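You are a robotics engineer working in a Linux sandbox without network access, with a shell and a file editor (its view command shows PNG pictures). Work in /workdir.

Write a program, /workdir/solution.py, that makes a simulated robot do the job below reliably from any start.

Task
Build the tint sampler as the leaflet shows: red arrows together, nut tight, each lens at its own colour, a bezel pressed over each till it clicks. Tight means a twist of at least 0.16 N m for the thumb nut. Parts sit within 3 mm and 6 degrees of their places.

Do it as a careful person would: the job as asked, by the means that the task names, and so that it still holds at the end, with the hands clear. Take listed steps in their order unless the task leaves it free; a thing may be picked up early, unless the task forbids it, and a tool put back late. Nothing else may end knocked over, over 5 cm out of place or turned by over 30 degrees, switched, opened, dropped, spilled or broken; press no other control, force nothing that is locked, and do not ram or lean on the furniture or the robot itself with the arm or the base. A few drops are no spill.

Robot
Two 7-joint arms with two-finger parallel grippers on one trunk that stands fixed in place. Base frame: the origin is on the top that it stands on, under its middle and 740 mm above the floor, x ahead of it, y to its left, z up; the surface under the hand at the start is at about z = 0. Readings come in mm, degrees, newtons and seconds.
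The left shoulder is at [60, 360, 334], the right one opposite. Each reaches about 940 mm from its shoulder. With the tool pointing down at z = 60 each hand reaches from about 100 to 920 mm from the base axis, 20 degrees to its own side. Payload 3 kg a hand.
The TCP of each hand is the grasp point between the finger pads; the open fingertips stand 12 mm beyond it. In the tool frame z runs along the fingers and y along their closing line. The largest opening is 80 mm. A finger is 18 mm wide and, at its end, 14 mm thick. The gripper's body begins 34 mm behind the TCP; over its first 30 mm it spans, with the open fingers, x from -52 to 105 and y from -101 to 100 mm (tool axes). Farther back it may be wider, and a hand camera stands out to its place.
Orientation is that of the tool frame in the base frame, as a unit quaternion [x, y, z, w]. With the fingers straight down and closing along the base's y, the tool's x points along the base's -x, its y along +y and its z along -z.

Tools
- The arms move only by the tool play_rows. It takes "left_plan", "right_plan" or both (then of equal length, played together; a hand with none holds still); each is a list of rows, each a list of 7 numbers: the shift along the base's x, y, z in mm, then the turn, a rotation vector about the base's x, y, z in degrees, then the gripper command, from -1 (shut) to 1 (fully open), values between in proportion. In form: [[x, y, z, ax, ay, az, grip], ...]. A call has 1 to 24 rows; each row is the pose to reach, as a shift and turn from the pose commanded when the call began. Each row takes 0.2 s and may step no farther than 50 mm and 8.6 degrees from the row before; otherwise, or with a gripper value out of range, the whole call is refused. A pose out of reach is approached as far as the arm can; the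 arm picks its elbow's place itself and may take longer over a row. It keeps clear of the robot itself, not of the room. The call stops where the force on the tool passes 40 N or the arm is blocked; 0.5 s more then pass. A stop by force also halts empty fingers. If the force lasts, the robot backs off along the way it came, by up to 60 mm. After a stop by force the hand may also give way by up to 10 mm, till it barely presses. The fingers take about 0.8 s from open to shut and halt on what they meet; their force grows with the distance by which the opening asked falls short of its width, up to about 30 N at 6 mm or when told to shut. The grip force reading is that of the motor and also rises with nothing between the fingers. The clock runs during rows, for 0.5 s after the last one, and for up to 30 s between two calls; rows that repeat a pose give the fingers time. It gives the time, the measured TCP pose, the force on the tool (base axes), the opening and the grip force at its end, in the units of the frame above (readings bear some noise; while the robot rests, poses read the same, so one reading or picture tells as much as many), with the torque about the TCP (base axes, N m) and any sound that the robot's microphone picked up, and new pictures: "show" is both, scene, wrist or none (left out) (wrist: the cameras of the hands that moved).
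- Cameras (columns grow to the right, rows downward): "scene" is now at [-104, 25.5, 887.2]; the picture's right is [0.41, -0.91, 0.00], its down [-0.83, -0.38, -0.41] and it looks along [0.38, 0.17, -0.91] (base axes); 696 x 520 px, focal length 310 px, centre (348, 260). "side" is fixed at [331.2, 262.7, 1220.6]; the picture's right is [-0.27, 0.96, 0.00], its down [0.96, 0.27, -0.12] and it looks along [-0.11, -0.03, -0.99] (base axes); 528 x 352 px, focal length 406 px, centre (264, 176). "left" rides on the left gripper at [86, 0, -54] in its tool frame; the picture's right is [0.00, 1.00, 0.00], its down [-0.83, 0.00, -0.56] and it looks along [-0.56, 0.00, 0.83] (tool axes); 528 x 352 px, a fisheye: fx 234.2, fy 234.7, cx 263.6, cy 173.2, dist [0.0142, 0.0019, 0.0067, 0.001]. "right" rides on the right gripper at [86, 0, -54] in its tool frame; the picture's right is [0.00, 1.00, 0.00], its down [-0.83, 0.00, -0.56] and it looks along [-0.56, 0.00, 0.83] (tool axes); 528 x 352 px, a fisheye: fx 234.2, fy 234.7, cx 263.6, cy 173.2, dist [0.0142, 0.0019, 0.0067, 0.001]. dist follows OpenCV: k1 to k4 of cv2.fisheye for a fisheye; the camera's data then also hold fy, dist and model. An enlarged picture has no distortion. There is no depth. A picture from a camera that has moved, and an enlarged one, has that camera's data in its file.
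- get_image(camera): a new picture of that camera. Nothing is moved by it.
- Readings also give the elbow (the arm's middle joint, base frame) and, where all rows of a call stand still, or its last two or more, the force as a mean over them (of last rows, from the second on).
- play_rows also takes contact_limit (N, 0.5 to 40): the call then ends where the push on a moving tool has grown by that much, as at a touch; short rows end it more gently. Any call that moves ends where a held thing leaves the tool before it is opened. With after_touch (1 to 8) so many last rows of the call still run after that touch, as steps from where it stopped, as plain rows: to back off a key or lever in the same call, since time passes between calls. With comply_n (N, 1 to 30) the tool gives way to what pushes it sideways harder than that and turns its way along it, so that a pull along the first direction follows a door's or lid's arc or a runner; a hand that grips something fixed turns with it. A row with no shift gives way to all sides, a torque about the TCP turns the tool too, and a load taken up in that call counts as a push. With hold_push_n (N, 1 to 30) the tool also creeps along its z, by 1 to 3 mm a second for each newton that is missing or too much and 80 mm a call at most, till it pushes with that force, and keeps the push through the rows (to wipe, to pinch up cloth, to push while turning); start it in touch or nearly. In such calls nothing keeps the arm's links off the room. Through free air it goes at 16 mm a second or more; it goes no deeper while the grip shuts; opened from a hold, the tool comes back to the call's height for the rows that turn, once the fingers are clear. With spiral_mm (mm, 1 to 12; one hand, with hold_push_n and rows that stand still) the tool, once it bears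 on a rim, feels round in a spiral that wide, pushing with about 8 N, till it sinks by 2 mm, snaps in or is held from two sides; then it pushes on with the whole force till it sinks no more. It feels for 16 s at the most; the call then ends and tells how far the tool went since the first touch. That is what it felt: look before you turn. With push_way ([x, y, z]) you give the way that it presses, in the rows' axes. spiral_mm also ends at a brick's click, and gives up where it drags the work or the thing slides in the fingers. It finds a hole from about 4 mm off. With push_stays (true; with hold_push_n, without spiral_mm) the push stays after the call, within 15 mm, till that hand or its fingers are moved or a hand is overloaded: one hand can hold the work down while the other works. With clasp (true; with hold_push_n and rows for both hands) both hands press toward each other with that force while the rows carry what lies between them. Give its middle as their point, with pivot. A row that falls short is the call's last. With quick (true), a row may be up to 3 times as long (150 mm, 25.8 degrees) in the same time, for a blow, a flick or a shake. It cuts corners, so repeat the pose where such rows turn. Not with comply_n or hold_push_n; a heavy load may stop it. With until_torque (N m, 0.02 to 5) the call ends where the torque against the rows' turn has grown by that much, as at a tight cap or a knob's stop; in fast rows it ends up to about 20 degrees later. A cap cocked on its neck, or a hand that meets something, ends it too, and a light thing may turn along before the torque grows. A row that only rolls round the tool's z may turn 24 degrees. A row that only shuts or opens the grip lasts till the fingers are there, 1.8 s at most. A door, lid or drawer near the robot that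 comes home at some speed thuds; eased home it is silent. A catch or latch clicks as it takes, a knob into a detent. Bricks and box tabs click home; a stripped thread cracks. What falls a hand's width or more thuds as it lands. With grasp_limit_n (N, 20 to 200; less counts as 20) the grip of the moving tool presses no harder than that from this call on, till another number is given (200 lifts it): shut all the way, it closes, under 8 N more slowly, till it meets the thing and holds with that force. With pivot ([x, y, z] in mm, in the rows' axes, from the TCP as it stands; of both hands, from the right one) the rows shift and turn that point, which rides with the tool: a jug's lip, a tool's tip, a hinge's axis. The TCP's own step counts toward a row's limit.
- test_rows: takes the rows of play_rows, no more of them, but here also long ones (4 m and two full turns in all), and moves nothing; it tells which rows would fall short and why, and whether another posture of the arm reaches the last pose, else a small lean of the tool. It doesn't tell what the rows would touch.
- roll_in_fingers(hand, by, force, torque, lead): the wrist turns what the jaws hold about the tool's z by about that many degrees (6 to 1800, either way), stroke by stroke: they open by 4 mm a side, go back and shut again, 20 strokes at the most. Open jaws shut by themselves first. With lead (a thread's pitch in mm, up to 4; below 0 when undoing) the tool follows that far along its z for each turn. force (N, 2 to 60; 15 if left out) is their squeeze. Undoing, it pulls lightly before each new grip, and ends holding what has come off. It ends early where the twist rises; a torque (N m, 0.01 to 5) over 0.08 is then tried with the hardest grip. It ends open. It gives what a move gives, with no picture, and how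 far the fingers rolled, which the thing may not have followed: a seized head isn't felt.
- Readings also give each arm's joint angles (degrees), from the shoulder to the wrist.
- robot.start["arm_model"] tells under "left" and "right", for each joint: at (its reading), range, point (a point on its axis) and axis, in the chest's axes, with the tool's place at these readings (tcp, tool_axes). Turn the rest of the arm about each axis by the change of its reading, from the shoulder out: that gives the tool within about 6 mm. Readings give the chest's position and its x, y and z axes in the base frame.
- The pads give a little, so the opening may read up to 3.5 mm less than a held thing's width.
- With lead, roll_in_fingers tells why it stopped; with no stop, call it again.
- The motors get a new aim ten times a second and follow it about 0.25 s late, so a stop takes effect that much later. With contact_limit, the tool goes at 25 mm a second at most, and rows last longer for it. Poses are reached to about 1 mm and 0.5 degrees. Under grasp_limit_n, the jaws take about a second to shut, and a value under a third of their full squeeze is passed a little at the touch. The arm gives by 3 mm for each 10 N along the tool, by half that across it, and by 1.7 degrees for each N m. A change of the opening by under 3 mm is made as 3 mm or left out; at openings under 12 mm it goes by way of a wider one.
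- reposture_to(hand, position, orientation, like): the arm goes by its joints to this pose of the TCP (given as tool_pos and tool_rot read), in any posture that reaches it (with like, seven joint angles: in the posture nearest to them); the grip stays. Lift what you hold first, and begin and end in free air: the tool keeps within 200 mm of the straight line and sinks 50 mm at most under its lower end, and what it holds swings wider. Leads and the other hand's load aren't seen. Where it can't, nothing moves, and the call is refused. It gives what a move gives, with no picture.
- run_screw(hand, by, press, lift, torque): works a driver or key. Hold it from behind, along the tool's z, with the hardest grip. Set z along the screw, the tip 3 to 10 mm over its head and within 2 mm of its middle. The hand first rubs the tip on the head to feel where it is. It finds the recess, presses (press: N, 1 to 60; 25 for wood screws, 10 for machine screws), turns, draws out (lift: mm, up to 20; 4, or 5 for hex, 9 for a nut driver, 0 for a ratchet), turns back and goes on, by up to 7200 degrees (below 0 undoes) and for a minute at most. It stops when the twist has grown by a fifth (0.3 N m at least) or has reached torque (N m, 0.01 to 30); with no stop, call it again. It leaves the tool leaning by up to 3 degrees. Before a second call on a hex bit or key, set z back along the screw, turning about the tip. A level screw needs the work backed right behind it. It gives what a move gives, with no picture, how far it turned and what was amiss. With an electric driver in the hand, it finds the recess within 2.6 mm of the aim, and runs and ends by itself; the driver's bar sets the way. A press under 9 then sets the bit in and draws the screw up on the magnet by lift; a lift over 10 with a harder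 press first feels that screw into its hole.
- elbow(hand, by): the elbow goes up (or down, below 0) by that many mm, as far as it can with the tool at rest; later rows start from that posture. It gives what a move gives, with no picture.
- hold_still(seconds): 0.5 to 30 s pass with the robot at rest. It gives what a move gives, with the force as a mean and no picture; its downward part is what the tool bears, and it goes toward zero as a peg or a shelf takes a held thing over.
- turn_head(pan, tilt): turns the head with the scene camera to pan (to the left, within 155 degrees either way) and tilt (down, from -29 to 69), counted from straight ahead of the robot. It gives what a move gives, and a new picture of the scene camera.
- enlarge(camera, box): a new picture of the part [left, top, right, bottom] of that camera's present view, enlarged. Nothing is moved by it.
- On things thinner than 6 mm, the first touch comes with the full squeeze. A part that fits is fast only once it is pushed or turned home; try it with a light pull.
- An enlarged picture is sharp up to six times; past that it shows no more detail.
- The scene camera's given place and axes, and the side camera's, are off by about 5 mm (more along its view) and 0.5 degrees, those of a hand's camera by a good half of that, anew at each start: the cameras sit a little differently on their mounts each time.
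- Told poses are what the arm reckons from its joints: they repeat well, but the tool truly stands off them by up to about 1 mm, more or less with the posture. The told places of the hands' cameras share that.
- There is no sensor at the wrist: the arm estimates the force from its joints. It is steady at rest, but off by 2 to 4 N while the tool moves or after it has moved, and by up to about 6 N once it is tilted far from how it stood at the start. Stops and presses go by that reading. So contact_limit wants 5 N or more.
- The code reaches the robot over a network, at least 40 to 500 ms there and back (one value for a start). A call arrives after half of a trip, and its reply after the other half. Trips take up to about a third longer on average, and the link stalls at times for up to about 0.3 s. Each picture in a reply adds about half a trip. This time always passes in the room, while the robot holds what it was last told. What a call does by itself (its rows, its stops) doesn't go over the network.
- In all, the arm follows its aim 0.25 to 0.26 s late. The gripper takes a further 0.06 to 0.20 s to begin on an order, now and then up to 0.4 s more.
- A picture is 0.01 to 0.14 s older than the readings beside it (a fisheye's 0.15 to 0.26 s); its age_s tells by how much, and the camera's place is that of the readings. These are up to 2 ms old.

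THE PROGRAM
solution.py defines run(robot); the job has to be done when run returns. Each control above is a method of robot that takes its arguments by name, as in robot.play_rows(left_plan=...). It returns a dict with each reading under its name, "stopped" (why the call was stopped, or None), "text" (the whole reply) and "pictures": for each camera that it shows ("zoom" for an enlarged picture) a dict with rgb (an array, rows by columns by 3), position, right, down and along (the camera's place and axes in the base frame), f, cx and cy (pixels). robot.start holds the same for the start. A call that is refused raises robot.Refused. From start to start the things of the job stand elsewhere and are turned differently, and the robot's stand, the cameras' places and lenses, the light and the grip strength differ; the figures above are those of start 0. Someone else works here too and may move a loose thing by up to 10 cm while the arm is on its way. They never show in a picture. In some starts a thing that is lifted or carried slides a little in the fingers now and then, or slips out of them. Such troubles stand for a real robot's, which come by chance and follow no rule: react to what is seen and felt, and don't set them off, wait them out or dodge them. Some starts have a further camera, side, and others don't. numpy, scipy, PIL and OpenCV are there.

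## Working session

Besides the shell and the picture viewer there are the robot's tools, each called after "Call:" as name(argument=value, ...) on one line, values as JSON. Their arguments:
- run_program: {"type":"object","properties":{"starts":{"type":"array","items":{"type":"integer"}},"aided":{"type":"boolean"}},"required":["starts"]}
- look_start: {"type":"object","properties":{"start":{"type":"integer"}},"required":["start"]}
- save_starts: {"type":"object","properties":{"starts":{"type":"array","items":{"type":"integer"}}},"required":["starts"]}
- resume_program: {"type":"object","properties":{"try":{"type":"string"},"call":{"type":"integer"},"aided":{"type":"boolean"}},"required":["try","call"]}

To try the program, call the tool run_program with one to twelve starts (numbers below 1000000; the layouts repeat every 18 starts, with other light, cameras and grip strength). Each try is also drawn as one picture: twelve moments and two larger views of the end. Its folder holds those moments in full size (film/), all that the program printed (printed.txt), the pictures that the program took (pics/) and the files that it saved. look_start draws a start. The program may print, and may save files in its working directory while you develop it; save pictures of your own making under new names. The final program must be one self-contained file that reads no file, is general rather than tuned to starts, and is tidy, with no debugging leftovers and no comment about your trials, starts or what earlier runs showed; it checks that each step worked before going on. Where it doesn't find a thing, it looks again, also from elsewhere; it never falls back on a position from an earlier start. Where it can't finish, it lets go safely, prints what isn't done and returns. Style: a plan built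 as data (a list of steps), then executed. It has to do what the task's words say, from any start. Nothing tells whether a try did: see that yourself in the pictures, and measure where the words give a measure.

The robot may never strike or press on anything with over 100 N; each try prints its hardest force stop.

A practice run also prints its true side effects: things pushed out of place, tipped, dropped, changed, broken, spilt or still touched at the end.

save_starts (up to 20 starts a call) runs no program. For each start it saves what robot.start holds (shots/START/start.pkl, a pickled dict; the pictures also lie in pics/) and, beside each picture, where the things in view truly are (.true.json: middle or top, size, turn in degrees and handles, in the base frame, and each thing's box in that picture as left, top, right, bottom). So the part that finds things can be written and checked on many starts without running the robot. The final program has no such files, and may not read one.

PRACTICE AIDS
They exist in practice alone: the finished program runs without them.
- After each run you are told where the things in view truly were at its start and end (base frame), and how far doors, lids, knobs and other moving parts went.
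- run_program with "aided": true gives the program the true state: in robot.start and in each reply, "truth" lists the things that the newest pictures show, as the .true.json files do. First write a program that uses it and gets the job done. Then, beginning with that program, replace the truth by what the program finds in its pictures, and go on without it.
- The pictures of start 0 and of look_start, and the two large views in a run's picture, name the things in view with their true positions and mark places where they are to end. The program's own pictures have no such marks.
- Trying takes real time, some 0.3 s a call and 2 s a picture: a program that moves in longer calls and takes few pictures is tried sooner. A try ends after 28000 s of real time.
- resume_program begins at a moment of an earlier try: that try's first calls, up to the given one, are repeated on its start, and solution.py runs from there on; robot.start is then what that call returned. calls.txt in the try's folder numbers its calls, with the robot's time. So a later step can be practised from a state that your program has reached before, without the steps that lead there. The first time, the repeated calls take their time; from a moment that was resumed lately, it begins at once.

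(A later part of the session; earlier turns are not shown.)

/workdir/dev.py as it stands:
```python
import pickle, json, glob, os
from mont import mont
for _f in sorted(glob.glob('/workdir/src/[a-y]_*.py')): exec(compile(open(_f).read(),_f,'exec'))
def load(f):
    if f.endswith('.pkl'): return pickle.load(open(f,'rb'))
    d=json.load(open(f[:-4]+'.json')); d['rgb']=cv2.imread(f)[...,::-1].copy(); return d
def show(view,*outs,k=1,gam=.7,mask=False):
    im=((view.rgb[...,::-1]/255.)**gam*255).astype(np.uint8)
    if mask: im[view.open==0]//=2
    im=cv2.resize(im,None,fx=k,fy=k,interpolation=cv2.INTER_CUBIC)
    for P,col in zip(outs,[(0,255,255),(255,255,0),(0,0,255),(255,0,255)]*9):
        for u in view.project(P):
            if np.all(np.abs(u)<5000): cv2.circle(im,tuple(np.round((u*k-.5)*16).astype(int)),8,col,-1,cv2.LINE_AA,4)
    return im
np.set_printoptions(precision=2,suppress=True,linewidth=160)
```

Call:
run_program(starts=[1107,1106,1108,1109,1110,1111,1112,1115,1098,1099,1100,1104])

```text
start 1107: the program ran to its end; ended at 1472 s after 828 calls; force stops 0; side effects: none; picture: runs/046_start1107/film.png
truly, at the start (base frame, mm): sampler foot middle [290.0, -270.0, 29.0], turned -90.0 degrees; lens wheel middle [286.0, 71.0, 12.0], turned 87.0 degrees; tinted lens disc middle [253.0, -534.0, 23.0], turned -92.0 degrees; tinted lens disc middle [186.0, -600.0, 23.0], turned -83.0 degrees; tinted lens disc middle [250.0, -675.0, 23.0], turned -90.0 degrees; tinted lens disc middle [174.0, -458.0, 23.0], turned -91.0 degrees; tinted lens disc middle [180.0, -675.0, 23.0], turned -90.0 degrees; tinted lens disc middle [250.0, -605.0, 23.0], turned -90.0 degrees; tinted lens disc middle [184.0, -541.0, 23.0], turned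 -87.0 degrees; tinted lens disc middle [245.0, -465.0, 23.0], turned -97.0 degrees; thumb nut middle [482.0, -105.0, 8.0], turned 17.0 degrees; bezel ring middle [-1.0, -491.0, 5.0], turned -45.0 degrees; bezel ring middle [487.0, -507.0, 5.0], turned 173.0 degrees; bezel ring middle [42.0, -707.0, 5.0], turned 94.0 degrees; bezel ring middle [327.0, -476.0, 5.0], turned -61.0 degrees; bezel ring middle [411.0, -476.0, 5.0], turned -93.0 degrees
truly, at the end (base frame, mm): sampler foot middle [292.0, -269.0, 29.0], turned -93.0 degrees; lens wheel middle [292.0, -269.0, 34.0], turned -90.0 degrees; tinted lens disc middle [218.0, -300.0, 29.0], turned 27.0 degrees; tinted lens disc middle [262.0, -343.0, 29.0], turned -57.0 degrees; tinted lens disc middle [323.0, -343.0, 29.0], turned 30.0 degrees; tinted lens disc middle [366.0, -299.0, 29.0], turned -91.0 degrees; tinted lens disc middle [365.0, -237.0, 29.0], turned -37.0 degrees; tinted lens disc middle [322.0, -195.0, 29.0], turned 163.0 degrees; tinted lens disc middle [261.0, -195.0, 29.0], turned 107.0 degrees; tinted lens disc middle [218.0, -239.0, 29.0], turned 66.0 degrees; thumb nut middle [292.0, -269.0, 54.0], turned 18.0 degrees; bezel ring middle [366.0, -238.0, 31.0], turned -149.0 degrees; bezel ring middle [218.0, -300.0, 31.0], turned -55.0 degrees; bezel ring middle [261.0, -195.0, 31.0], turned 148.0 degrees; bezel ring middle [322.0, -195.0, 31.0], turned 94.0 degrees; bezel ring middle [323.0, -343.0, 31.0], turned 93.0 degrees
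screw the thumb nut tight: the nut did not go onto the stud
seat the brown lens: the brown lens met something over its pocket
seat the brown lens: the brown lens met something over its pocket
seat the brown lens: the right arm did not reach its posture: stopped (right hand): the held thing left the tool; the commanded pose is now the measured one
The tint sampler is built.

start 1106: the program ran to its end; ended at 1273 s after 714 calls; force stops 0; side effects: none; picture: runs/046_start1106/film.png
truly, at the start (base frame, mm): sampler foot middle [248.0, 257.0, 29.0], turned -91.0 degrees; lens wheel middle [178.0, 681.0, 12.0], turned 8.0 degrees; tinted lens disc middle [205.0, 8.0, 23.0], turned -95.0 degrees; tinted lens disc middle [140.0, -62.0, 23.0], turned -96.0 degrees; tinted lens disc middle [200.0, -125.0, 23.0], turned -90.0 degrees; tinted lens disc middle [124.0, 77.0, 23.0], turned -86.0 degrees; tinted lens disc middle [126.0, -123.0, 23.0], turned -90.0 degrees; tinted lens disc middle [205.0, -61.0, 23.0], turned -85.0 degrees; tinted lens disc middle [130.0, 15.0, 23.0], turned -90.0 degrees; tinted lens disc middle [196.0, 79.0, 23.0], turned -99.0 degrees; thumb nut middle [274.0, 473.0, 8.0], turned 99.0 degrees; bezel ring middle [423.0, 54.0, 5.0], turned -24.0 degrees; bezel ring middle [254.0, -19.0, 5.0], turned 93.0 degrees; bezel ring middle [-32.0, 162.0, 5.0], turned -119.0 degrees; bezel ring middle [288.0, -110.0, 5.0], turned -87.0 degrees; bezel ring middle [334.0, -30.0, 5.0], turned -77.0 degrees
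truly, at the end (base frame, mm): sampler foot middle [277.0, 248.0, 29.0], turned -81.0 degrees; lens wheel middle [277.0, 248.0, 34.0], turned -81.0 degrees; tinted lens disc middle [209.0, 206.0, 29.0], turned -54.0 degrees; tinted lens disc middle [258.0, 170.0, 29.0], turned 114.0 degrees; tinted lens disc middle [318.0, 180.0, 29.0], turned -124.0 degrees; tinted lens disc middle [354.0, 230.0, 29.0], turned 61.0 degrees; tinted lens disc middle [345.0, 290.0, 29.0], turned 37.0 degrees; tinted lens disc middle [295.0, 326.0, 29.0], turned -88.0 degrees; tinted lens disc middle [235.0, 316.0, 29.0], turned -65.0 degrees; tinted lens disc middle [199.0, 267.0, 29.0], turned -73.0 degrees; thumb nut middle [277.0, 248.0, 54.0], turned -15.0 degrees; bezel ring middle [209.0, 206.0, 31.0], turned 38.0 degrees; bezel ring middle [235.0, 317.0, 31.0], turned -80.0 degrees; bezel ring middle [345.0, 291.0, 31.0], turned 8.0 degrees; bezel ring middle [319.0, 180.0, 31.0], turned -47.0 degrees; bezel ring middle [355.0, 230.0, 31.0], turned -54.0 degrees
seat the brown lens: the brown lens has to be taken another way
seat the brown lens: the brown lens has to be taken another way
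press a bezel over the green lens: there is no clear route for the left arm
press a bezel over the green lens: there is no clear route for the left arm
press a bezel over the green lens: the bezel is not where it was
press a bezel over the green lens: there is no clear route for the left arm
press a bezel over the green lens: there is no clear route for the left arm
press a bezel over the green lens: there is no clear route for the left arm
The tint sampler is built.

start 1108: the program ran to its end; ended at 1117 s after 658 calls; force stops 1, the hardest at 40 N; side effects: none; picture: runs/046_start1108/film.png
truly, at the start (base frame, mm): sampler foot middle [340.0, 280.0, 29.0], turned -90.0 degrees; lens wheel middle [240.0, 628.0, 12.0], turned -55.0 degrees; tinted lens disc middle [295.0, 24.0, 23.0], turned -97.0 degrees; tinted lens disc middle [237.0, -48.0, 23.0], turned -101.0 degrees; tinted lens disc middle [299.0, -125.0, 23.0], turned -88.0 degrees; tinted lens disc middle [230.0, 85.0, 23.0], turned -90.0 degrees; tinted lens disc middle [238.0, -132.0, 23.0], turned -87.0 degrees; tinted lens disc middle [300.0, -55.0, 23.0], turned -90.0 degrees; tinted lens disc middle [228.0, 12.0, 23.0], turned -95.0 degrees; tinted lens disc middle [304.0, 86.0, 23.0], turned -92.0 degrees; thumb nut middle [476.0, 473.0, 8.0], turned -85.0 degrees; bezel ring middle [135.0, 227.0, 5.0], turned 136.0 degrees; bezel ring middle [165.0, -84.0, 5.0], turned 100.0 degrees; bezel ring middle [535.0, -81.0, 5.0], turned 104.0 degrees; bezel ring middle [428.0, 25.0, 5.0], turned 16.0 degrees; bezel ring middle [368.0, -97.0, 5.0], turned 12.0 degrees
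truly, at the end (base frame, mm): sampler foot middle [340.0, 279.0, 29.0], turned -90.0 degrees; lens wheel middle [340.0, 279.0, 34.0], turned -91.0 degrees; tinted lens disc middle [266.0, 249.0, 29.0], turned -158.0 degrees; tinted lens disc middle [308.0, 205.0, 29.0], turned -27.0 degrees; tinted lens disc middle [369.0, 205.0, 29.0], turned 122.0 degrees; tinted lens disc middle [413.0, 247.0, 29.0], turned -135.0 degrees; tinted lens disc middle [414.0, 308.0, 29.0], turned -162.0 degrees; tinted lens disc middle [371.0, 352.0, 29.0], turned -15.0 degrees; tinted lens disc middle [310.0, 353.0, 29.0], turned -80.0 degrees; tinted lens disc middle [266.0, 310.0, 29.0], turned 163.0 degrees; thumb nut middle [340.0, 279.0, 54.0], turned 157.0 degrees; bezel ring middle [371.0, 352.0, 31.0], turned 120.0 degrees; bezel ring middle [310.0, 353.0, 31.0], turned -32.0 degrees; bezel ring middle [413.0, 247.0, 31.0], turned 89.0 degrees; bezel ring middle [370.0, 205.0, 31.0], turned 60.0 degrees; bezel ring middle [266.0, 249.0, 31.0], turned 149.0 degrees
put the wheel on the foot, arrows together: the wheel did not go onto the post
put the wheel on the foot, arrows together: the wheel did not go onto the post
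press a bezel over the pink lens: the bezel is not where it was
The tint sampler is built.

start 1109: the program ran to its end; ended at 1158 s after 575 calls; force stops 0; side effects: none; picture: runs/046_start1109/film.png
truly, at the start (base frame, mm): sampler foot middle [340.0, 166.0, 29.0], turned -95.0 degrees; lens wheel middle [270.0, 515.0, 12.0], turned -165.0 degrees; tinted lens disc middle [293.0, -80.0, 23.0], turned -92.0 degrees; tinted lens disc middle [234.0, -151.0, 23.0], turned -94.0 degrees; tinted lens disc middle [300.0, -225.0, 23.0], turned -90.0 degrees; tinted lens disc middle [229.0, -12.0, 23.0], turned -92.0 degrees; tinted lens disc middle [230.0, -225.0, 23.0], turned -90.0 degrees; tinted lens disc middle [294.0, -147.0, 23.0], turned -91.0 degrees; tinted lens disc middle [227.0, -92.0, 23.0], turned -89.0 degrees; tinted lens disc middle [305.0, -8.0, 23.0], turned -88.0 degrees; thumb nut middle [459.0, 430.0, 8.0], turned 53.0 degrees; bezel ring middle [513.0, -168.0, 5.0], turned 84.0 degrees; bezel ring middle [576.0, -259.0, 5.0], turned -15.0 degrees; bezel ring middle [366.0, -92.0, 5.0], turned 9.0 degrees; bezel ring middle [69.0, -214.0, 5.0], turned -1.0 degrees; bezel ring middle [128.0, -75.0, 5.0], turned 4.0 degrees
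truly, at the end (base frame, mm): sampler foot middle [339.0, 166.0, 29.0], turned -95.0 degrees; lens wheel middle [339.0, 166.0, 34.0], turned -93.0 degrees; tinted lens disc middle [264.0, 139.0, 29.0], turned -150.0 degrees; tinted lens disc middle [305.0, 94.0, 29.0], turned -18.0 degrees; tinted lens disc middle [366.0, 90.0, 29.0], turned 17.0 degrees; tinted lens disc middle [411.0, 131.0, 29.0], turned -137.0 degrees; tinted lens disc middle [415.0, 192.0, 29.0], turned 0.0 degrees; tinted lens disc middle [373.0, 238.0, 29.0], turned -106.0 degrees; tinted lens disc middle [313.0, 241.0, 29.0], turned 107.0 degrees; tinted lens disc middle [267.0, 200.0, 29.0], turned 168.0 degrees; thumb nut middle [339.0, 166.0, 54.0], turned 145.0 degrees; bezel ring middle [366.0, 90.0, 31.0], turned 145.0 degrees; bezel ring middle [264.0, 139.0, 31.0], turned 119.0 degrees; bezel ring middle [305.0, 94.0, 31.0], turned -34.0 degrees; bezel ring middle [415.0, 192.0, 31.0], turned 84.0 degrees; bezel ring middle [374.0, 238.0, 31.0], turned -149.0 degrees
press a bezel over the purple lens: the right hand stopped: stopped in row 3 (right hand): the held thing left the tool; the commanded pose is now the measured one
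The tint sampler is built.

start 1110: the program ran to its end; ended at 1060 s after 601 calls; force stops 0; side effects: none; picture: runs/046_start1110/film.png
truly, at the start (base frame, mm): sampler foot middle [275.0, 165.0, 29.0], turned 179.0 degrees; lens wheel middle [326.0, 532.0, 12.0], turned -108.0 degrees; tinted lens disc middle [300.0, -85.0, 23.0], turned -90.0 degrees; tinted lens disc middle [230.0, -155.0, 23.0], turned -90.0 degrees; tinted lens disc middle [297.0, -230.0, 23.0], turned -82.0 degrees; tinted lens disc middle [230.0, -18.0, 23.0], turned -87.0 degrees; tinted lens disc middle [230.0, -225.0, 23.0], turned -90.0 degrees; tinted lens disc middle [300.0, -155.0, 23.0], turned -90.0 degrees; tinted lens disc middle [230.0, -85.0, 23.0], turned -90.0 degrees; tinted lens disc middle [303.0, -12.0, 23.0], turned -88.0 degrees; thumb nut middle [472.0, 300.0, 8.0], turned -116.0 degrees; bezel ring middle [467.0, -28.0, 5.0], turned -126.0 degrees; bezel ring middle [565.0, -147.0, 5.0], turned 142.0 degrees; bezel ring middle [463.0, -153.0, 5.0], turned 62.0 degrees; bezel ring middle [247.0, -325.0, 5.0], turned -6.0 degrees; bezel ring middle [457.0, 126.0, 5.0], turned -129.0 degrees
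truly, at the end (base frame, mm): sampler foot middle [275.0, 165.0, 29.0], turned 179.0 degrees; lens wheel middle [275.0, 164.0, 34.0], turned -179.0 degrees; tinted lens disc middle [243.0, 238.0, 29.0], turned -60.0 degrees; tinted lens disc middle [200.0, 194.0, 29.0], turned 167.0 degrees; tinted lens disc middle [201.0, 133.0, 29.0], turned 130.0 degrees; tinted lens disc middle [245.0, 90.0, 29.0], turned 141.0 degrees; tinted lens disc middle [306.0, 91.0, 29.0], turned -42.0 degrees; tinted lens disc middle [349.0, 135.0, 29.0], turned -10.0 degrees; tinted lens disc middle [348.0, 196.0, 29.0], turned -147.0 degrees; tinted lens disc middle [304.0, 238.0, 29.0], turned -102.0 degrees; thumb nut middle [275.0, 165.0, 54.0], turned -120.0 degrees; bezel ring middle [245.0, 90.0, 31.0], turned -123.0 degrees; bezel ring middle [348.0, 196.0, 31.0], turned -145.0 degrees; bezel ring middle [201.0, 133.0, 31.0], turned -147.0 degrees; bezel ring middle [306.0, 91.0, 31.0], turned -1.0 degrees; bezel ring middle [304.0, 239.0, 31.0], turned -85.0 degrees
press a bezel over the brown lens: the left hand stopped: stopped in row 2 (left hand): the arm was blocked (arm near the robot's body); the commanded pose is now the measured one
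press a bezel over the brown lens: the bezel did not click
The tint sampler is built.

start 1111: the program ran to its end; ended at 1196 s after 580 calls; force stops 0; side effects: none; picture: runs/046_start1111/film.png
truly, at the start (base frame, mm): sampler foot middle [340.0, 80.0, 29.0], turned -90.0 degrees; lens wheel middle [318.0, 429.0, 12.0], turned -121.0 degrees; tinted lens disc middle [291.0, -180.0, 23.0], turned -76.0 degrees; tinted lens disc middle [237.0, -249.0, 23.0], turned -100.0 degrees; tinted lens disc middle [300.0, -325.0, 23.0], turned -90.0 degrees; tinted lens disc middle [232.0, -116.0, 23.0], turned -97.0 degrees; tinted lens disc middle [232.0, -325.0, 23.0], turned -90.0 degrees; tinted lens disc middle [296.0, -247.0, 23.0], turned -87.0 degrees; tinted lens disc middle [230.0, -185.0, 23.0], turned -90.0 degrees; tinted lens disc middle [300.0, -115.0, 23.0], turned -90.0 degrees; thumb nut middle [498.0, 127.0, 8.0], turned -70.0 degrees; bezel ring middle [372.0, -104.0, 5.0], turned -94.0 degrees; bezel ring middle [359.0, -193.0, 5.0], turned -128.0 degrees; bezel ring middle [459.0, -114.0, 5.0], turned 176.0 degrees; bezel ring middle [408.0, -338.0, 5.0], turned 151.0 degrees; bezel ring middle [83.0, -143.0, 5.0], turned -164.0 degrees
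truly, at the end (base frame, mm): sampler foot middle [340.0, 80.0, 29.0], turned -90.0 degrees; lens wheel middle [340.0, 80.0, 34.0], turned -93.0 degrees; tinted lens disc middle [265.0, 53.0, 29.0], turned -136.0 degrees; tinted lens disc middle [306.0, 8.0, 29.0], turned -121.0 degrees; tinted lens disc middle [367.0, 5.0, 29.0], turned 14.0 degrees; tinted lens disc middle [413.0, 47.0, 29.0], turned 126.0 degrees; tinted lens disc middle [415.0, 108.0, 29.0], turned -140.0 degrees; tinted lens disc middle [373.0, 153.0, 29.0], turned -103.0 degrees; tinted lens disc middle [312.0, 156.0, 29.0], turned -62.0 degrees; tinted lens disc middle [267.0, 114.0, 29.0], turned -17.0 degrees; thumb nut middle [340.0, 80.0, 54.0], turned -35.0 degrees; bezel ring middle [267.0, 114.0, 31.0], turned -93.0 degrees; bezel ring middle [312.0, 156.0, 31.0], turned -125.0 degrees; bezel ring middle [306.0, 8.0, 31.0], turned -33.0 degrees; bezel ring middle [265.0, 53.0, 31.0], turned -149.0 degrees; bezel ring middle [415.0, 108.0, 31.0], turned -150.0 degrees
seat the green lens: the left arm did not reach its posture: stopped (left hand): the held thing left the tool; the commanded pose is now the measured one
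press a bezel over the blue lens: the right hand stopped: stopped in row 2 (right hand): the arm was blocked (arm near the robot's body); the commanded pose is now the measured one
The tint sampler is built.

start 1112: the program ran to its end; ended at 1078 s after 604 calls; force stops 0; side effects: none; picture: runs/046_start1112/film.png
truly, at the start (base frame, mm): sampler foot middle [375.0, 174.0, 29.0], turned -92.0 degrees; lens wheel middle [390.0, 535.0, 12.0], turned -170.0 degrees; tinted lens disc middle [296.0, -89.0, 23.0], turned -88.0 degrees; tinted lens disc middle [236.0, -161.0, 23.0], turned -108.0 degrees; tinted lens disc middle [296.0, -226.0, 23.0], turned -96.0 degrees; tinted lens disc middle [224.0, -14.0, 23.0], turned -87.0 degrees; tinted lens disc middle [230.0, -225.0, 23.0], turned -90.0 degrees; tinted lens disc middle [300.0, -155.0, 23.0], turned -90.0 degrees; tinted lens disc middle [228.0, -80.0, 23.0], turned -92.0 degrees; tinted lens disc middle [300.0, -15.0, 23.0], turned -90.0 degrees; thumb nut middle [459.0, 341.0, 8.0], turned 156.0 degrees; bezel ring middle [559.0, -112.0, 5.0], turned 147.0 degrees; bezel ring middle [464.0, -175.0, 5.0], turned -69.0 degrees; bezel ring middle [379.0, -302.0, 5.0], turned -14.0 degrees; bezel ring middle [413.0, -88.0, 5.0], turned -6.0 degrees; bezel ring middle [413.0, -6.0, 5.0], turned -68.0 degrees
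truly, at the end (base frame, mm): sampler foot middle [374.0, 174.0, 29.0], turned -92.0 degrees; lens wheel middle [374.0, 174.0, 34.0], turned -93.0 degrees; tinted lens disc middle [299.0, 147.0, 29.0], turned -59.0 degrees; tinted lens disc middle [340.0, 102.0, 29.0], turned -124.0 degrees; tinted lens disc middle [401.0, 99.0, 29.0], turned 22.0 degrees; tinted lens disc middle [446.0, 140.0, 29.0], turned 137.0 degrees; tinted lens disc middle [450.0, 201.0, 29.0], turned -1.0 degrees; tinted lens disc middle [408.0, 246.0, 29.0], turned -106.0 degrees; tinted lens disc middle [347.0, 249.0, 29.0], turned 27.0 degrees; tinted lens disc middle [302.0, 208.0, 29.0], turned 164.0 degrees; thumb nut middle [374.0, 174.0, 54.0], turned -111.0 degrees; bezel ring middle [340.0, 102.0, 31.0], turned -63.0 degrees; bezel ring middle [401.0, 99.0, 31.0], turned -59.0 degrees; bezel ring middle [299.0, 147.0, 31.0], turned -61.0 degrees; bezel ring middle [447.0, 140.0, 31.0], turned -6.0 degrees; bezel ring middle [302.0, 208.0, 31.0], turned -97.0 degrees
The tint sampler is built.

start 1115: the program ran to its end; ended at 1285 s after 588 calls; force stops 0; side effects: none; picture: runs/046_start1115/film.png
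truly, at the start (base frame, mm): sampler foot middle [361.0, 164.0, 29.0], turned -91.0 degrees; lens wheel middle [269.0, 512.0, 12.0], turned 108.0 degrees; tinted lens disc middle [295.0, -87.0, 23.0], turned -91.0 degrees; tinted lens disc middle [230.0, -155.0, 23.0], turned -90.0 degrees; tinted lens disc middle [297.0, -222.0, 23.0], turned -90.0 degrees; tinted lens disc middle [227.0, -18.0, 23.0], turned -81.0 degrees; tinted lens disc middle [232.0, -229.0, 23.0], turned -96.0 degrees; tinted lens disc middle [300.0, -155.0, 23.0], turned -90.0 degrees; tinted lens disc middle [230.0, -85.0, 23.0], turned -90.0 degrees; tinted lens disc middle [295.0, -11.0, 23.0], turned -96.0 degrees; thumb nut middle [452.0, 325.0, 8.0], turned -92.0 degrees; bezel ring middle [114.0, -211.0, 5.0], turned 159.0 degrees; bezel ring middle [355.0, -291.0, 5.0], turned -108.0 degrees; bezel ring middle [141.0, -33.0, 5.0], turned -22.0 degrees; bezel ring middle [247.0, -370.0, 5.0], turned 65.0 degrees; bezel ring middle [414.0, -81.0, 5.0], turned -70.0 degrees
truly, at the end (base frame, mm): sampler foot middle [360.0, 165.0, 29.0], turned -92.0 degrees; lens wheel middle [360.0, 165.0, 34.0], turned -94.0 degrees; tinted lens disc middle [284.0, 139.0, 29.0], turned 117.0 degrees; tinted lens disc middle [324.0, 93.0, 29.0], turned -107.0 degrees; tinted lens disc middle [385.0, 89.0, 29.0], turned -62.0 degrees; tinted lens disc middle [431.0, 129.0, 29.0], turned 143.0 degrees; tinted lens disc middle [435.0, 190.0, 29.0], turned -111.0 degrees; tinted lens disc middle [395.0, 236.0, 29.0], turned -18.0 degrees; tinted lens disc middle [334.0, 240.0, 29.0], turned 28.0 degrees; tinted lens disc middle [288.0, 200.0, 29.0], turned 158.0 degrees; thumb nut middle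 [360.0, 165.0, 54.0], turned 70.0 degrees; bezel ring middle [436.0, 190.0, 31.0], turned -155.0 degrees; bezel ring middle [385.0, 89.0, 31.0], turned 145.0 degrees; bezel ring middle [334.0, 241.0, 31.0], turned -37.0 degrees; bezel ring middle [396.0, 236.0, 31.0], turned -91.0 degrees; bezel ring middle [324.0, 93.0, 31.0], turned 23.0 degrees
press a bezel over the yellow lens: the bezel did not click
The tint sampler is built.

start 1098: the program ran to its end; ended at 1256 s after 699 calls; force stops 0; side effects: none; picture: runs/046_start1098/film.png
truly, at the start (base frame, mm): sampler foot middle [290.0, 230.0, 29.0], turned -90.0 degrees; lens wheel middle [211.0, 591.0, 12.0], turned 141.0 degrees; tinted lens disc middle [246.0, -30.0, 23.0], turned -88.0 degrees; tinted lens disc middle [180.0, -105.0, 23.0], turned -90.0 degrees; tinted lens disc middle [253.0, -179.0, 23.0], turned -91.0 degrees; tinted lens disc middle [174.0, 32.0, 23.0], turned -85.0 degrees; tinted lens disc middle [180.0, -182.0, 23.0], turned -93.0 degrees; tinted lens disc middle [253.0, -105.0, 23.0], turned -90.0 degrees; tinted lens disc middle [185.0, -39.0, 23.0], turned -85.0 degrees; tinted lens disc middle [247.0, 43.0, 23.0], turned -94.0 degrees; thumb nut middle [442.0, 387.0, 8.0], turned 170.0 degrees; bezel ring middle [74.0, 219.0, 5.0], turned 114.0 degrees; bezel ring middle [424.0, -31.0, 5.0], turned -93.0 degrees; bezel ring middle [103.0, 67.0, 5.0], turned 49.0 degrees; bezel ring middle [399.0, -243.0, 5.0], turned 168.0 degrees; bezel ring middle [417.0, -120.0, 5.0], turned 24.0 degrees
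truly, at the end (base frame, mm): sampler foot middle [290.0, 230.0, 29.0], turned -89.0 degrees; lens wheel middle [290.0, 230.0, 34.0], turned -90.0 degrees; tinted lens disc middle [216.0, 199.0, 29.0], turned -147.0 degrees; tinted lens disc middle [260.0, 156.0, 29.0], turned -105.0 degrees; tinted lens disc middle [321.0, 156.0, 29.0], turned 119.0 degrees; tinted lens disc middle [364.0, 200.0, 29.0], turned -145.0 degrees; tinted lens disc middle [364.0, 261.0, 29.0], turned 178.0 degrees; tinted lens disc middle [320.0, 304.0, 29.0], turned -15.0 degrees; tinted lens disc middle [259.0, 304.0, 29.0], turned -85.0 degrees; tinted lens disc middle [216.0, 260.0, 29.0], turned -19.0 degrees; thumb nut middle [290.0, 230.0, 54.0], turned -74.0 degrees; bezel ring middle [363.0, 261.0, 31.0], turned -30.0 degrees; bezel ring middle [321.0, 156.0, 31.0], turned -91.0 degrees; bezel ring middle [259.0, 304.0, 31.0], turned -145.0 degrees; bezel ring middle [216.0, 199.0, 31.0], turned 150.0 degrees; bezel ring middle [260.0, 156.0, 31.0], turned 26.0 degrees
press a bezel over the grey lens: the bezel is not where it was
press a bezel over the green lens: reposture_to was refused: it found no way there; nothing moved
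press a bezel over the green lens: reposture_to was refused: it found no way there; nothing moved
The tint sampler is built.

start 1099: the program ran to its end; ended at 982 s after 539 calls; force stops 0; side effects: none; picture: runs/046_start1099/film.png
truly, at the start (base frame, mm): sampler foot middle [383.0, 177.0, 29.0], turned -90.0 degrees; lens wheel middle [375.0, 586.0, 12.0], turned 61.0 degrees; tinted lens disc middle [300.0, -85.0, 23.0], turned -90.0 degrees; tinted lens disc middle [230.0, -155.0, 23.0], turned -90.0 degrees; tinted lens disc middle [300.0, -225.0, 23.0], turned -90.0 degrees; tinted lens disc middle [230.0, -15.0, 23.0], turned -90.0 degrees; tinted lens disc middle [228.0, -230.0, 23.0], turned -81.0 degrees; tinted lens disc middle [300.0, -155.0, 23.0], turned -90.0 degrees; tinted lens disc middle [237.0, -90.0, 23.0], turned -95.0 degrees; tinted lens disc middle [300.0, -15.0, 23.0], turned -90.0 degrees; thumb nut middle [423.0, 365.0, 8.0], turned -12.0 degrees; bezel ring middle [449.0, 6.0, 5.0], turned -89.0 degrees; bezel ring middle [168.0, 59.0, 5.0], turned -162.0 degrees; bezel ring middle [634.0, -235.0, 5.0], turned -143.0 degrees; bezel ring middle [93.0, -97.0, 5.0], turned -17.0 degrees; bezel ring middle [482.0, -117.0, 5.0], turned 136.0 degrees
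truly, at the end (base frame, mm): sampler foot middle [383.0, 177.0, 29.0], turned -90.0 degrees; lens wheel middle [383.0, 177.0, 34.0], turned -89.0 degrees; tinted lens disc middle [310.0, 145.0, 29.0], turned 31.0 degrees; tinted lens disc middle [354.0, 103.0, 29.0], turned -94.0 degrees; tinted lens disc middle [416.0, 104.0, 29.0], turned -150.0 degrees; tinted lens disc middle [458.0, 149.0, 29.0], turned -41.0 degrees; tinted lens disc middle [457.0, 209.0, 29.0], turned -34.0 degrees; tinted lens disc middle [412.0, 252.0, 29.0], turned -12.0 degrees; tinted lens disc middle [351.0, 250.0, 29.0], turned -63.0 degrees; tinted lens disc middle [309.0, 206.0, 29.0], turned -110.0 degrees; thumb nut middle [383.0, 177.0, 54.0], turned 153.0 degrees; bezel ring middle [412.0, 252.0, 31.0], turned -84.0 degrees; bezel ring middle [351.0, 250.0, 31.0], turned -146.0 degrees; bezel ring middle [309.0, 206.0, 31.0], turned -55.0 degrees; bezel ring middle [456.0, 210.0, 31.0], turned -31.0 degrees; bezel ring middle [458.0, 148.0, 31.0], turned 153.0 degrees
put the wheel on the foot, arrows together: the wheel did not go onto the post
seat the pink lens: the left arm did not reach its posture: stopped (left hand): the held thing left the tool; the commanded pose is now the measured one
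The tint sampler is built.

start 1100: the program ran to its end; ended at 1182 s after 565 calls; force stops 0; side effects: none; picture: runs/046_start1100/film.png
truly, at the start (base frame, mm): sampler foot middle [340.0, 180.0, 29.0], turned -90.0 degrees; lens wheel middle [403.0, 507.0, 12.0], turned 179.0 degrees; tinted lens disc middle [300.0, -85.0, 23.0], turned -90.0 degrees; tinted lens disc middle [227.0, -151.0, 23.0], turned -88.0 degrees; tinted lens disc middle [301.0, -226.0, 23.0], turned -88.0 degrees; tinted lens disc middle [238.0, -11.0, 23.0], turned -113.0 degrees; tinted lens disc middle [227.0, -228.0, 23.0], turned -94.0 degrees; tinted lens disc middle [296.0, -158.0, 23.0], turned -81.0 degrees; tinted lens disc middle [230.0, -85.0, 23.0], turned -99.0 degrees; tinted lens disc middle [300.0, -15.0, 23.0], turned -90.0 degrees; thumb nut middle [455.0, 336.0, 8.0], turned -85.0 degrees; bezel ring middle [399.0, 6.0, 5.0], turned -5.0 degrees; bezel ring middle [129.0, 68.0, 5.0], turned -114.0 degrees; bezel ring middle [401.0, -324.0, 5.0], turned 94.0 degrees; bezel ring middle [399.0, -107.0, 5.0], turned 165.0 degrees; bezel ring middle [490.0, -15.0, 5.0], turned 155.0 degrees
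truly, at the end (base frame, mm): sampler foot middle [339.0, 180.0, 29.0], turned -90.0 degrees; lens wheel middle [340.0, 180.0, 34.0], turned -90.0 degrees; tinted lens disc middle [266.0, 149.0, 29.0], turned 31.0 degrees; tinted lens disc middle [310.0, 106.0, 29.0], turned -102.0 degrees; tinted lens disc middle [371.0, 106.0, 29.0], turned 32.0 degrees; tinted lens disc middle [414.0, 150.0, 29.0], turned 54.0 degrees; tinted lens disc middle [413.0, 211.0, 29.0], turned -53.0 degrees; tinted lens disc middle [370.0, 253.0, 29.0], turned -4.0 degrees; tinted lens disc middle [309.0, 253.0, 29.0], turned -69.0 degrees; tinted lens disc middle [266.0, 210.0, 29.0], turned 82.0 degrees; thumb nut middle [339.0, 180.0, 54.0], turned -45.0 degrees; bezel ring middle [309.0, 253.0, 31.0], turned 89.0 degrees; bezel ring middle [370.0, 254.0, 31.0], turned -176.0 degrees; bezel ring middle [413.0, 211.0, 31.0], turned 33.0 degrees; bezel ring middle [414.0, 150.0, 31.0], turned -179.0 degrees; bezel ring middle [266.0, 210.0, 31.0], turned -178.0 degrees
The tint sampler is built.

start 1104: the program ran to its end; ended at 1282 s after 661 calls; force stops 1, the hardest at 40 N; side effects: none; picture: runs/046_start1104/film.png
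truly, at the start (base frame, mm): sampler foot middle [340.0, 180.0, 29.0], turned -90.0 degrees; lens wheel middle [342.0, 540.0, 12.0], turned 104.0 degrees; tinted lens disc middle [307.0, -87.0, 23.0], turned -86.0 degrees; tinted lens disc middle [231.0, -148.0, 23.0], turned -94.0 degrees; tinted lens disc middle [300.0, -225.0, 23.0], turned -90.0 degrees; tinted lens disc middle [231.0, -17.0, 23.0], turned -96.0 degrees; tinted lens disc middle [231.0, -226.0, 23.0], turned -94.0 degrees; tinted lens disc middle [295.0, -152.0, 23.0], turned -89.0 degrees; tinted lens disc middle [230.0, -85.0, 23.0], turned -90.0 degrees; tinted lens disc middle [295.0, -18.0, 23.0], turned -98.0 degrees; thumb nut middle [518.0, 292.0, 8.0], turned 105.0 degrees; bezel ring middle [541.0, -62.0, 5.0], turned -129.0 degrees; bezel ring middle [386.0, -87.0, 5.0], turned -90.0 degrees; bezel ring middle [457.0, -246.0, 5.0], turned -69.0 degrees; bezel ring middle [347.0, -302.0, 5.0], turned -107.0 degrees; bezel ring middle [427.0, -1.0, 5.0], turned 142.0 degrees
truly, at the end (base frame, mm): sampler foot middle [339.0, 180.0, 29.0], turned -90.0 degrees; lens wheel middle [339.0, 180.0, 34.0], turned -88.0 degrees; tinted lens disc middle [266.0, 147.0, 29.0], turned -144.0 degrees; tinted lens disc middle [311.0, 105.0, 29.0], turned -108.0 degrees; tinted lens disc middle [372.0, 107.0, 29.0], turned 124.0 degrees; tinted lens disc middle [413.0, 152.0, 29.0], turned 129.0 degrees; tinted lens disc middle [412.0, 213.0, 29.0], turned -167.0 degrees; tinted lens disc middle [367.0, 255.0, 29.0], turned 167.0 degrees; tinted lens disc middle [306.0, 253.0, 29.0], turned -58.0 degrees; tinted lens disc middle [264.0, 208.0, 29.0], turned 54.0 degrees; thumb nut middle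 [339.0, 180.0, 54.0], turned 164.0 degrees; bezel ring middle [414.0, 152.0, 31.0], turned -180.0 degrees; bezel ring middle [311.0, 105.0, 31.0], turned 32.0 degrees; bezel ring middle [264.0, 208.0, 31.0], turned -26.0 degrees; bezel ring middle [306.0, 253.0, 31.0], turned -151.0 degrees; bezel ring middle [266.0, 147.0, 31.0], turned 92.0 degrees
seat the orange lens: the left arm did not reach its posture: stopped (left hand): the held thing left the tool; the commanded pose is now the measured one
press a bezel over the grey lens: the bezel did not click
The tint sampler is built.
```

```bash
cd /workdir; ls runs/046_start1107/film | head -20; ls runs/046_start1107 | grep -v "pkl$"; for r in runs/046_*; do echo $r $(grep -c snap $r/trace.txt) snaps; done
```

```text
00_0s.png
01_53s.png
02_92s.png
03_156s.png
04_247s.png
05_346s.png
06_536s.png
07_688s.png
08_851s.png
09_1053s.png
10_1236s.png
11_1472s.png
calls.txt
film
film.png
pics
printed.txt
solution.py
trace.txt
runs/046_start1098 8 snaps
runs/046_start1099 8 snaps
runs/046_start1100 8 snaps
runs/046_start1104 8 snaps
runs/046_start1106 8 snaps
runs/046_start1107 9 snaps
runs/046_start1108 8 snaps
runs/046_start1109 8 snaps
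runs/046_start1110 8 snaps
runs/046_start1111 8 snaps
runs/046_start1112 8 snaps
runs/046_start1115 8 snaps
```

View /workdir/runs/046_start1106/film.png

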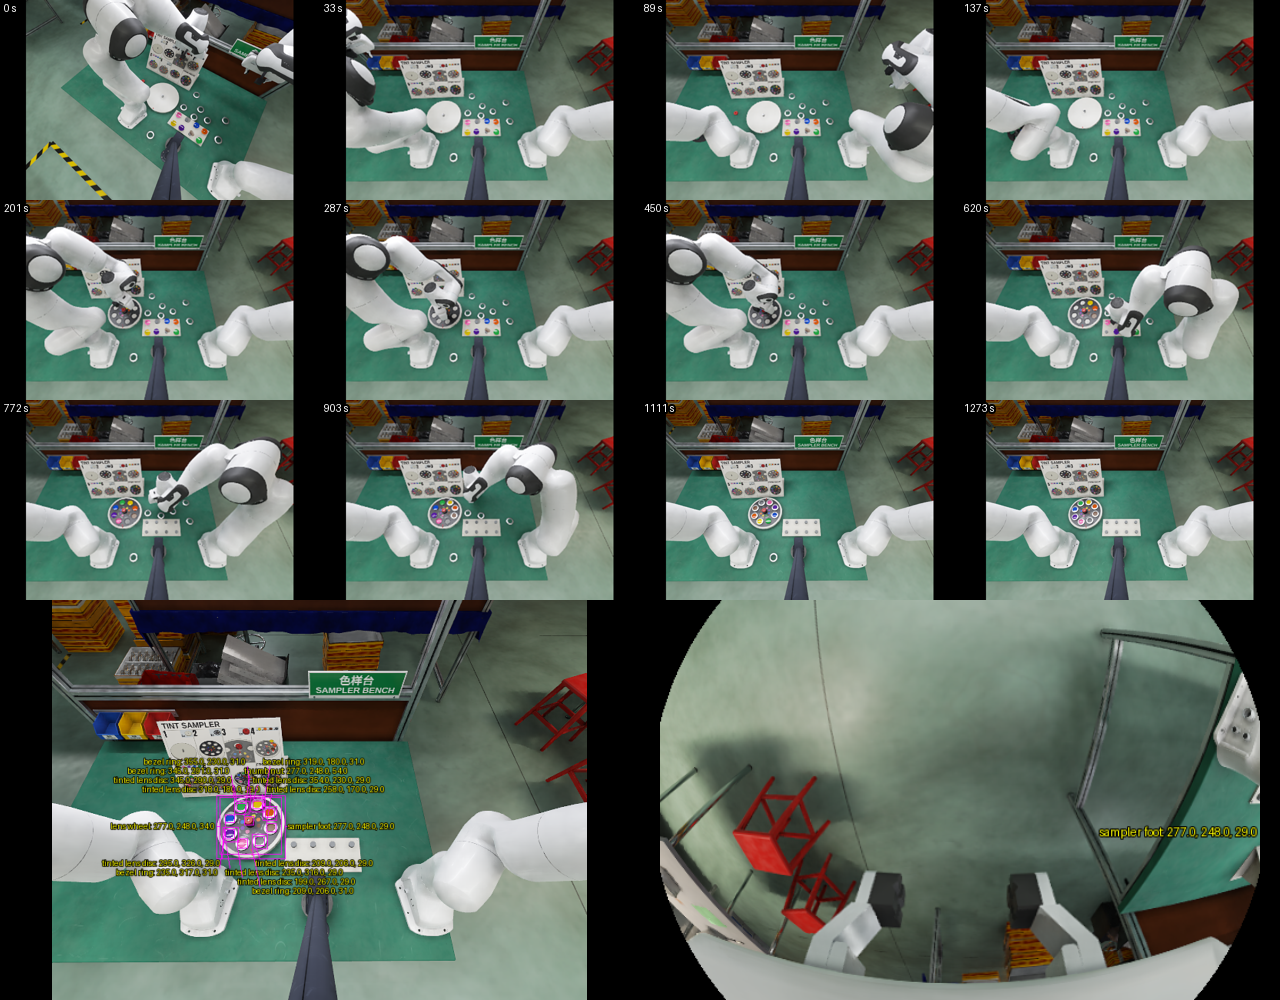

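```bash
cd /workdir; cat > ends.py <<'E'
from xcommon import *
ims=[]
for r in sorted(glob.glob('runs/%s_*'%sys.argv[1])):
    im=cv2.imread(sorted(glob.glob(r+'/film/11*'))[0])[90:440,110:590].copy(); im=cv2.resize(im,None,fx=1.0,fy=1.0); cv2.putText(im,r[14:],(5,20),0,.7,(0,255,255),2); ims.append(im)
cv2.imwrite('v/a.png',np.vstack([np.hstack((ims[k:k+3]+[0*ims[0]]*2)[:3]) for k in range(0,len(ims),3)]))
E
python ends.py 046; grep -n "STEP\|SETBACK\|wheel \[" runs/046_start1106/trace.txt | awk '{ $1=""; print }' | grep -v "sight" | cut -c1-110 | awk '/wheel \[/{k=$0; sub(/.*wheel/,"",k); split(k,a,/[][ ]+/); if ((a[2]-px)^2+(a[3]-py)^2<4) next; px=a[2]; py=a[3]} {print}' | head -70
```

```text
 0.0 == STEP get the hands ready call 0
 17.7 == STEP put the wheel on the foot, arrows together call 9
 159.4 == STEP screw the thumb nut tight call 91
 181.7 wheel [277.89 252.35 22.9 ] yaw 177.9 tilt 0.0 sup 0.79
 453.6 == STEP seat the yellow lens call 245
 497.1 == STEP seat the orange lens call 266
 527.9 == STEP seat the brown lens call 285
 535.0 SETBACK the brown lens has to be taken another way call 288
 541.2 SETBACK the brown lens has to be taken another way call 291
 595.7 == STEP seat the grey lens call 324
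 634.8 == STEP seat the pink lens call 344
 659.6 == STEP seat the purple lens call 360
 689.1 == STEP seat the blue lens call 378
 717.7 == STEP seat the green lens call 395
 755.7 == STEP press a bezel over the yellow lens call 415
 801.1 == STEP press a bezel over the orange lens call 441
 847.1 == STEP press a bezel over the brown lens call 468
 892.6 == STEP press a bezel over the grey lens call 494
 926.2 == STEP press a bezel over the pink lens call 514
 980.6 == STEP press a bezel over the purple lens call 546
 997.5 wheel [277.04 249.69 22.88] yaw 2.2 tilt 0.0 sup 0.76
 == STEP press a bezel over the blue lens call 571
 == STEP press a bezel over the green lens call 591
 SETBACK there is no clear route for the left arm call 593
 SETBACK there is no clear route for the left arm call 593
 SETBACK the bezel is not where it was call 603
 SETBACK there is no clear route for the left arm call 622
 SETBACK there is no clear route for the left arm call 622
 SETBACK there is no clear route for the left arm call 622
 == STEP leave the sampler facing as it did call 657
 == STEP take the hands clear call 699
```

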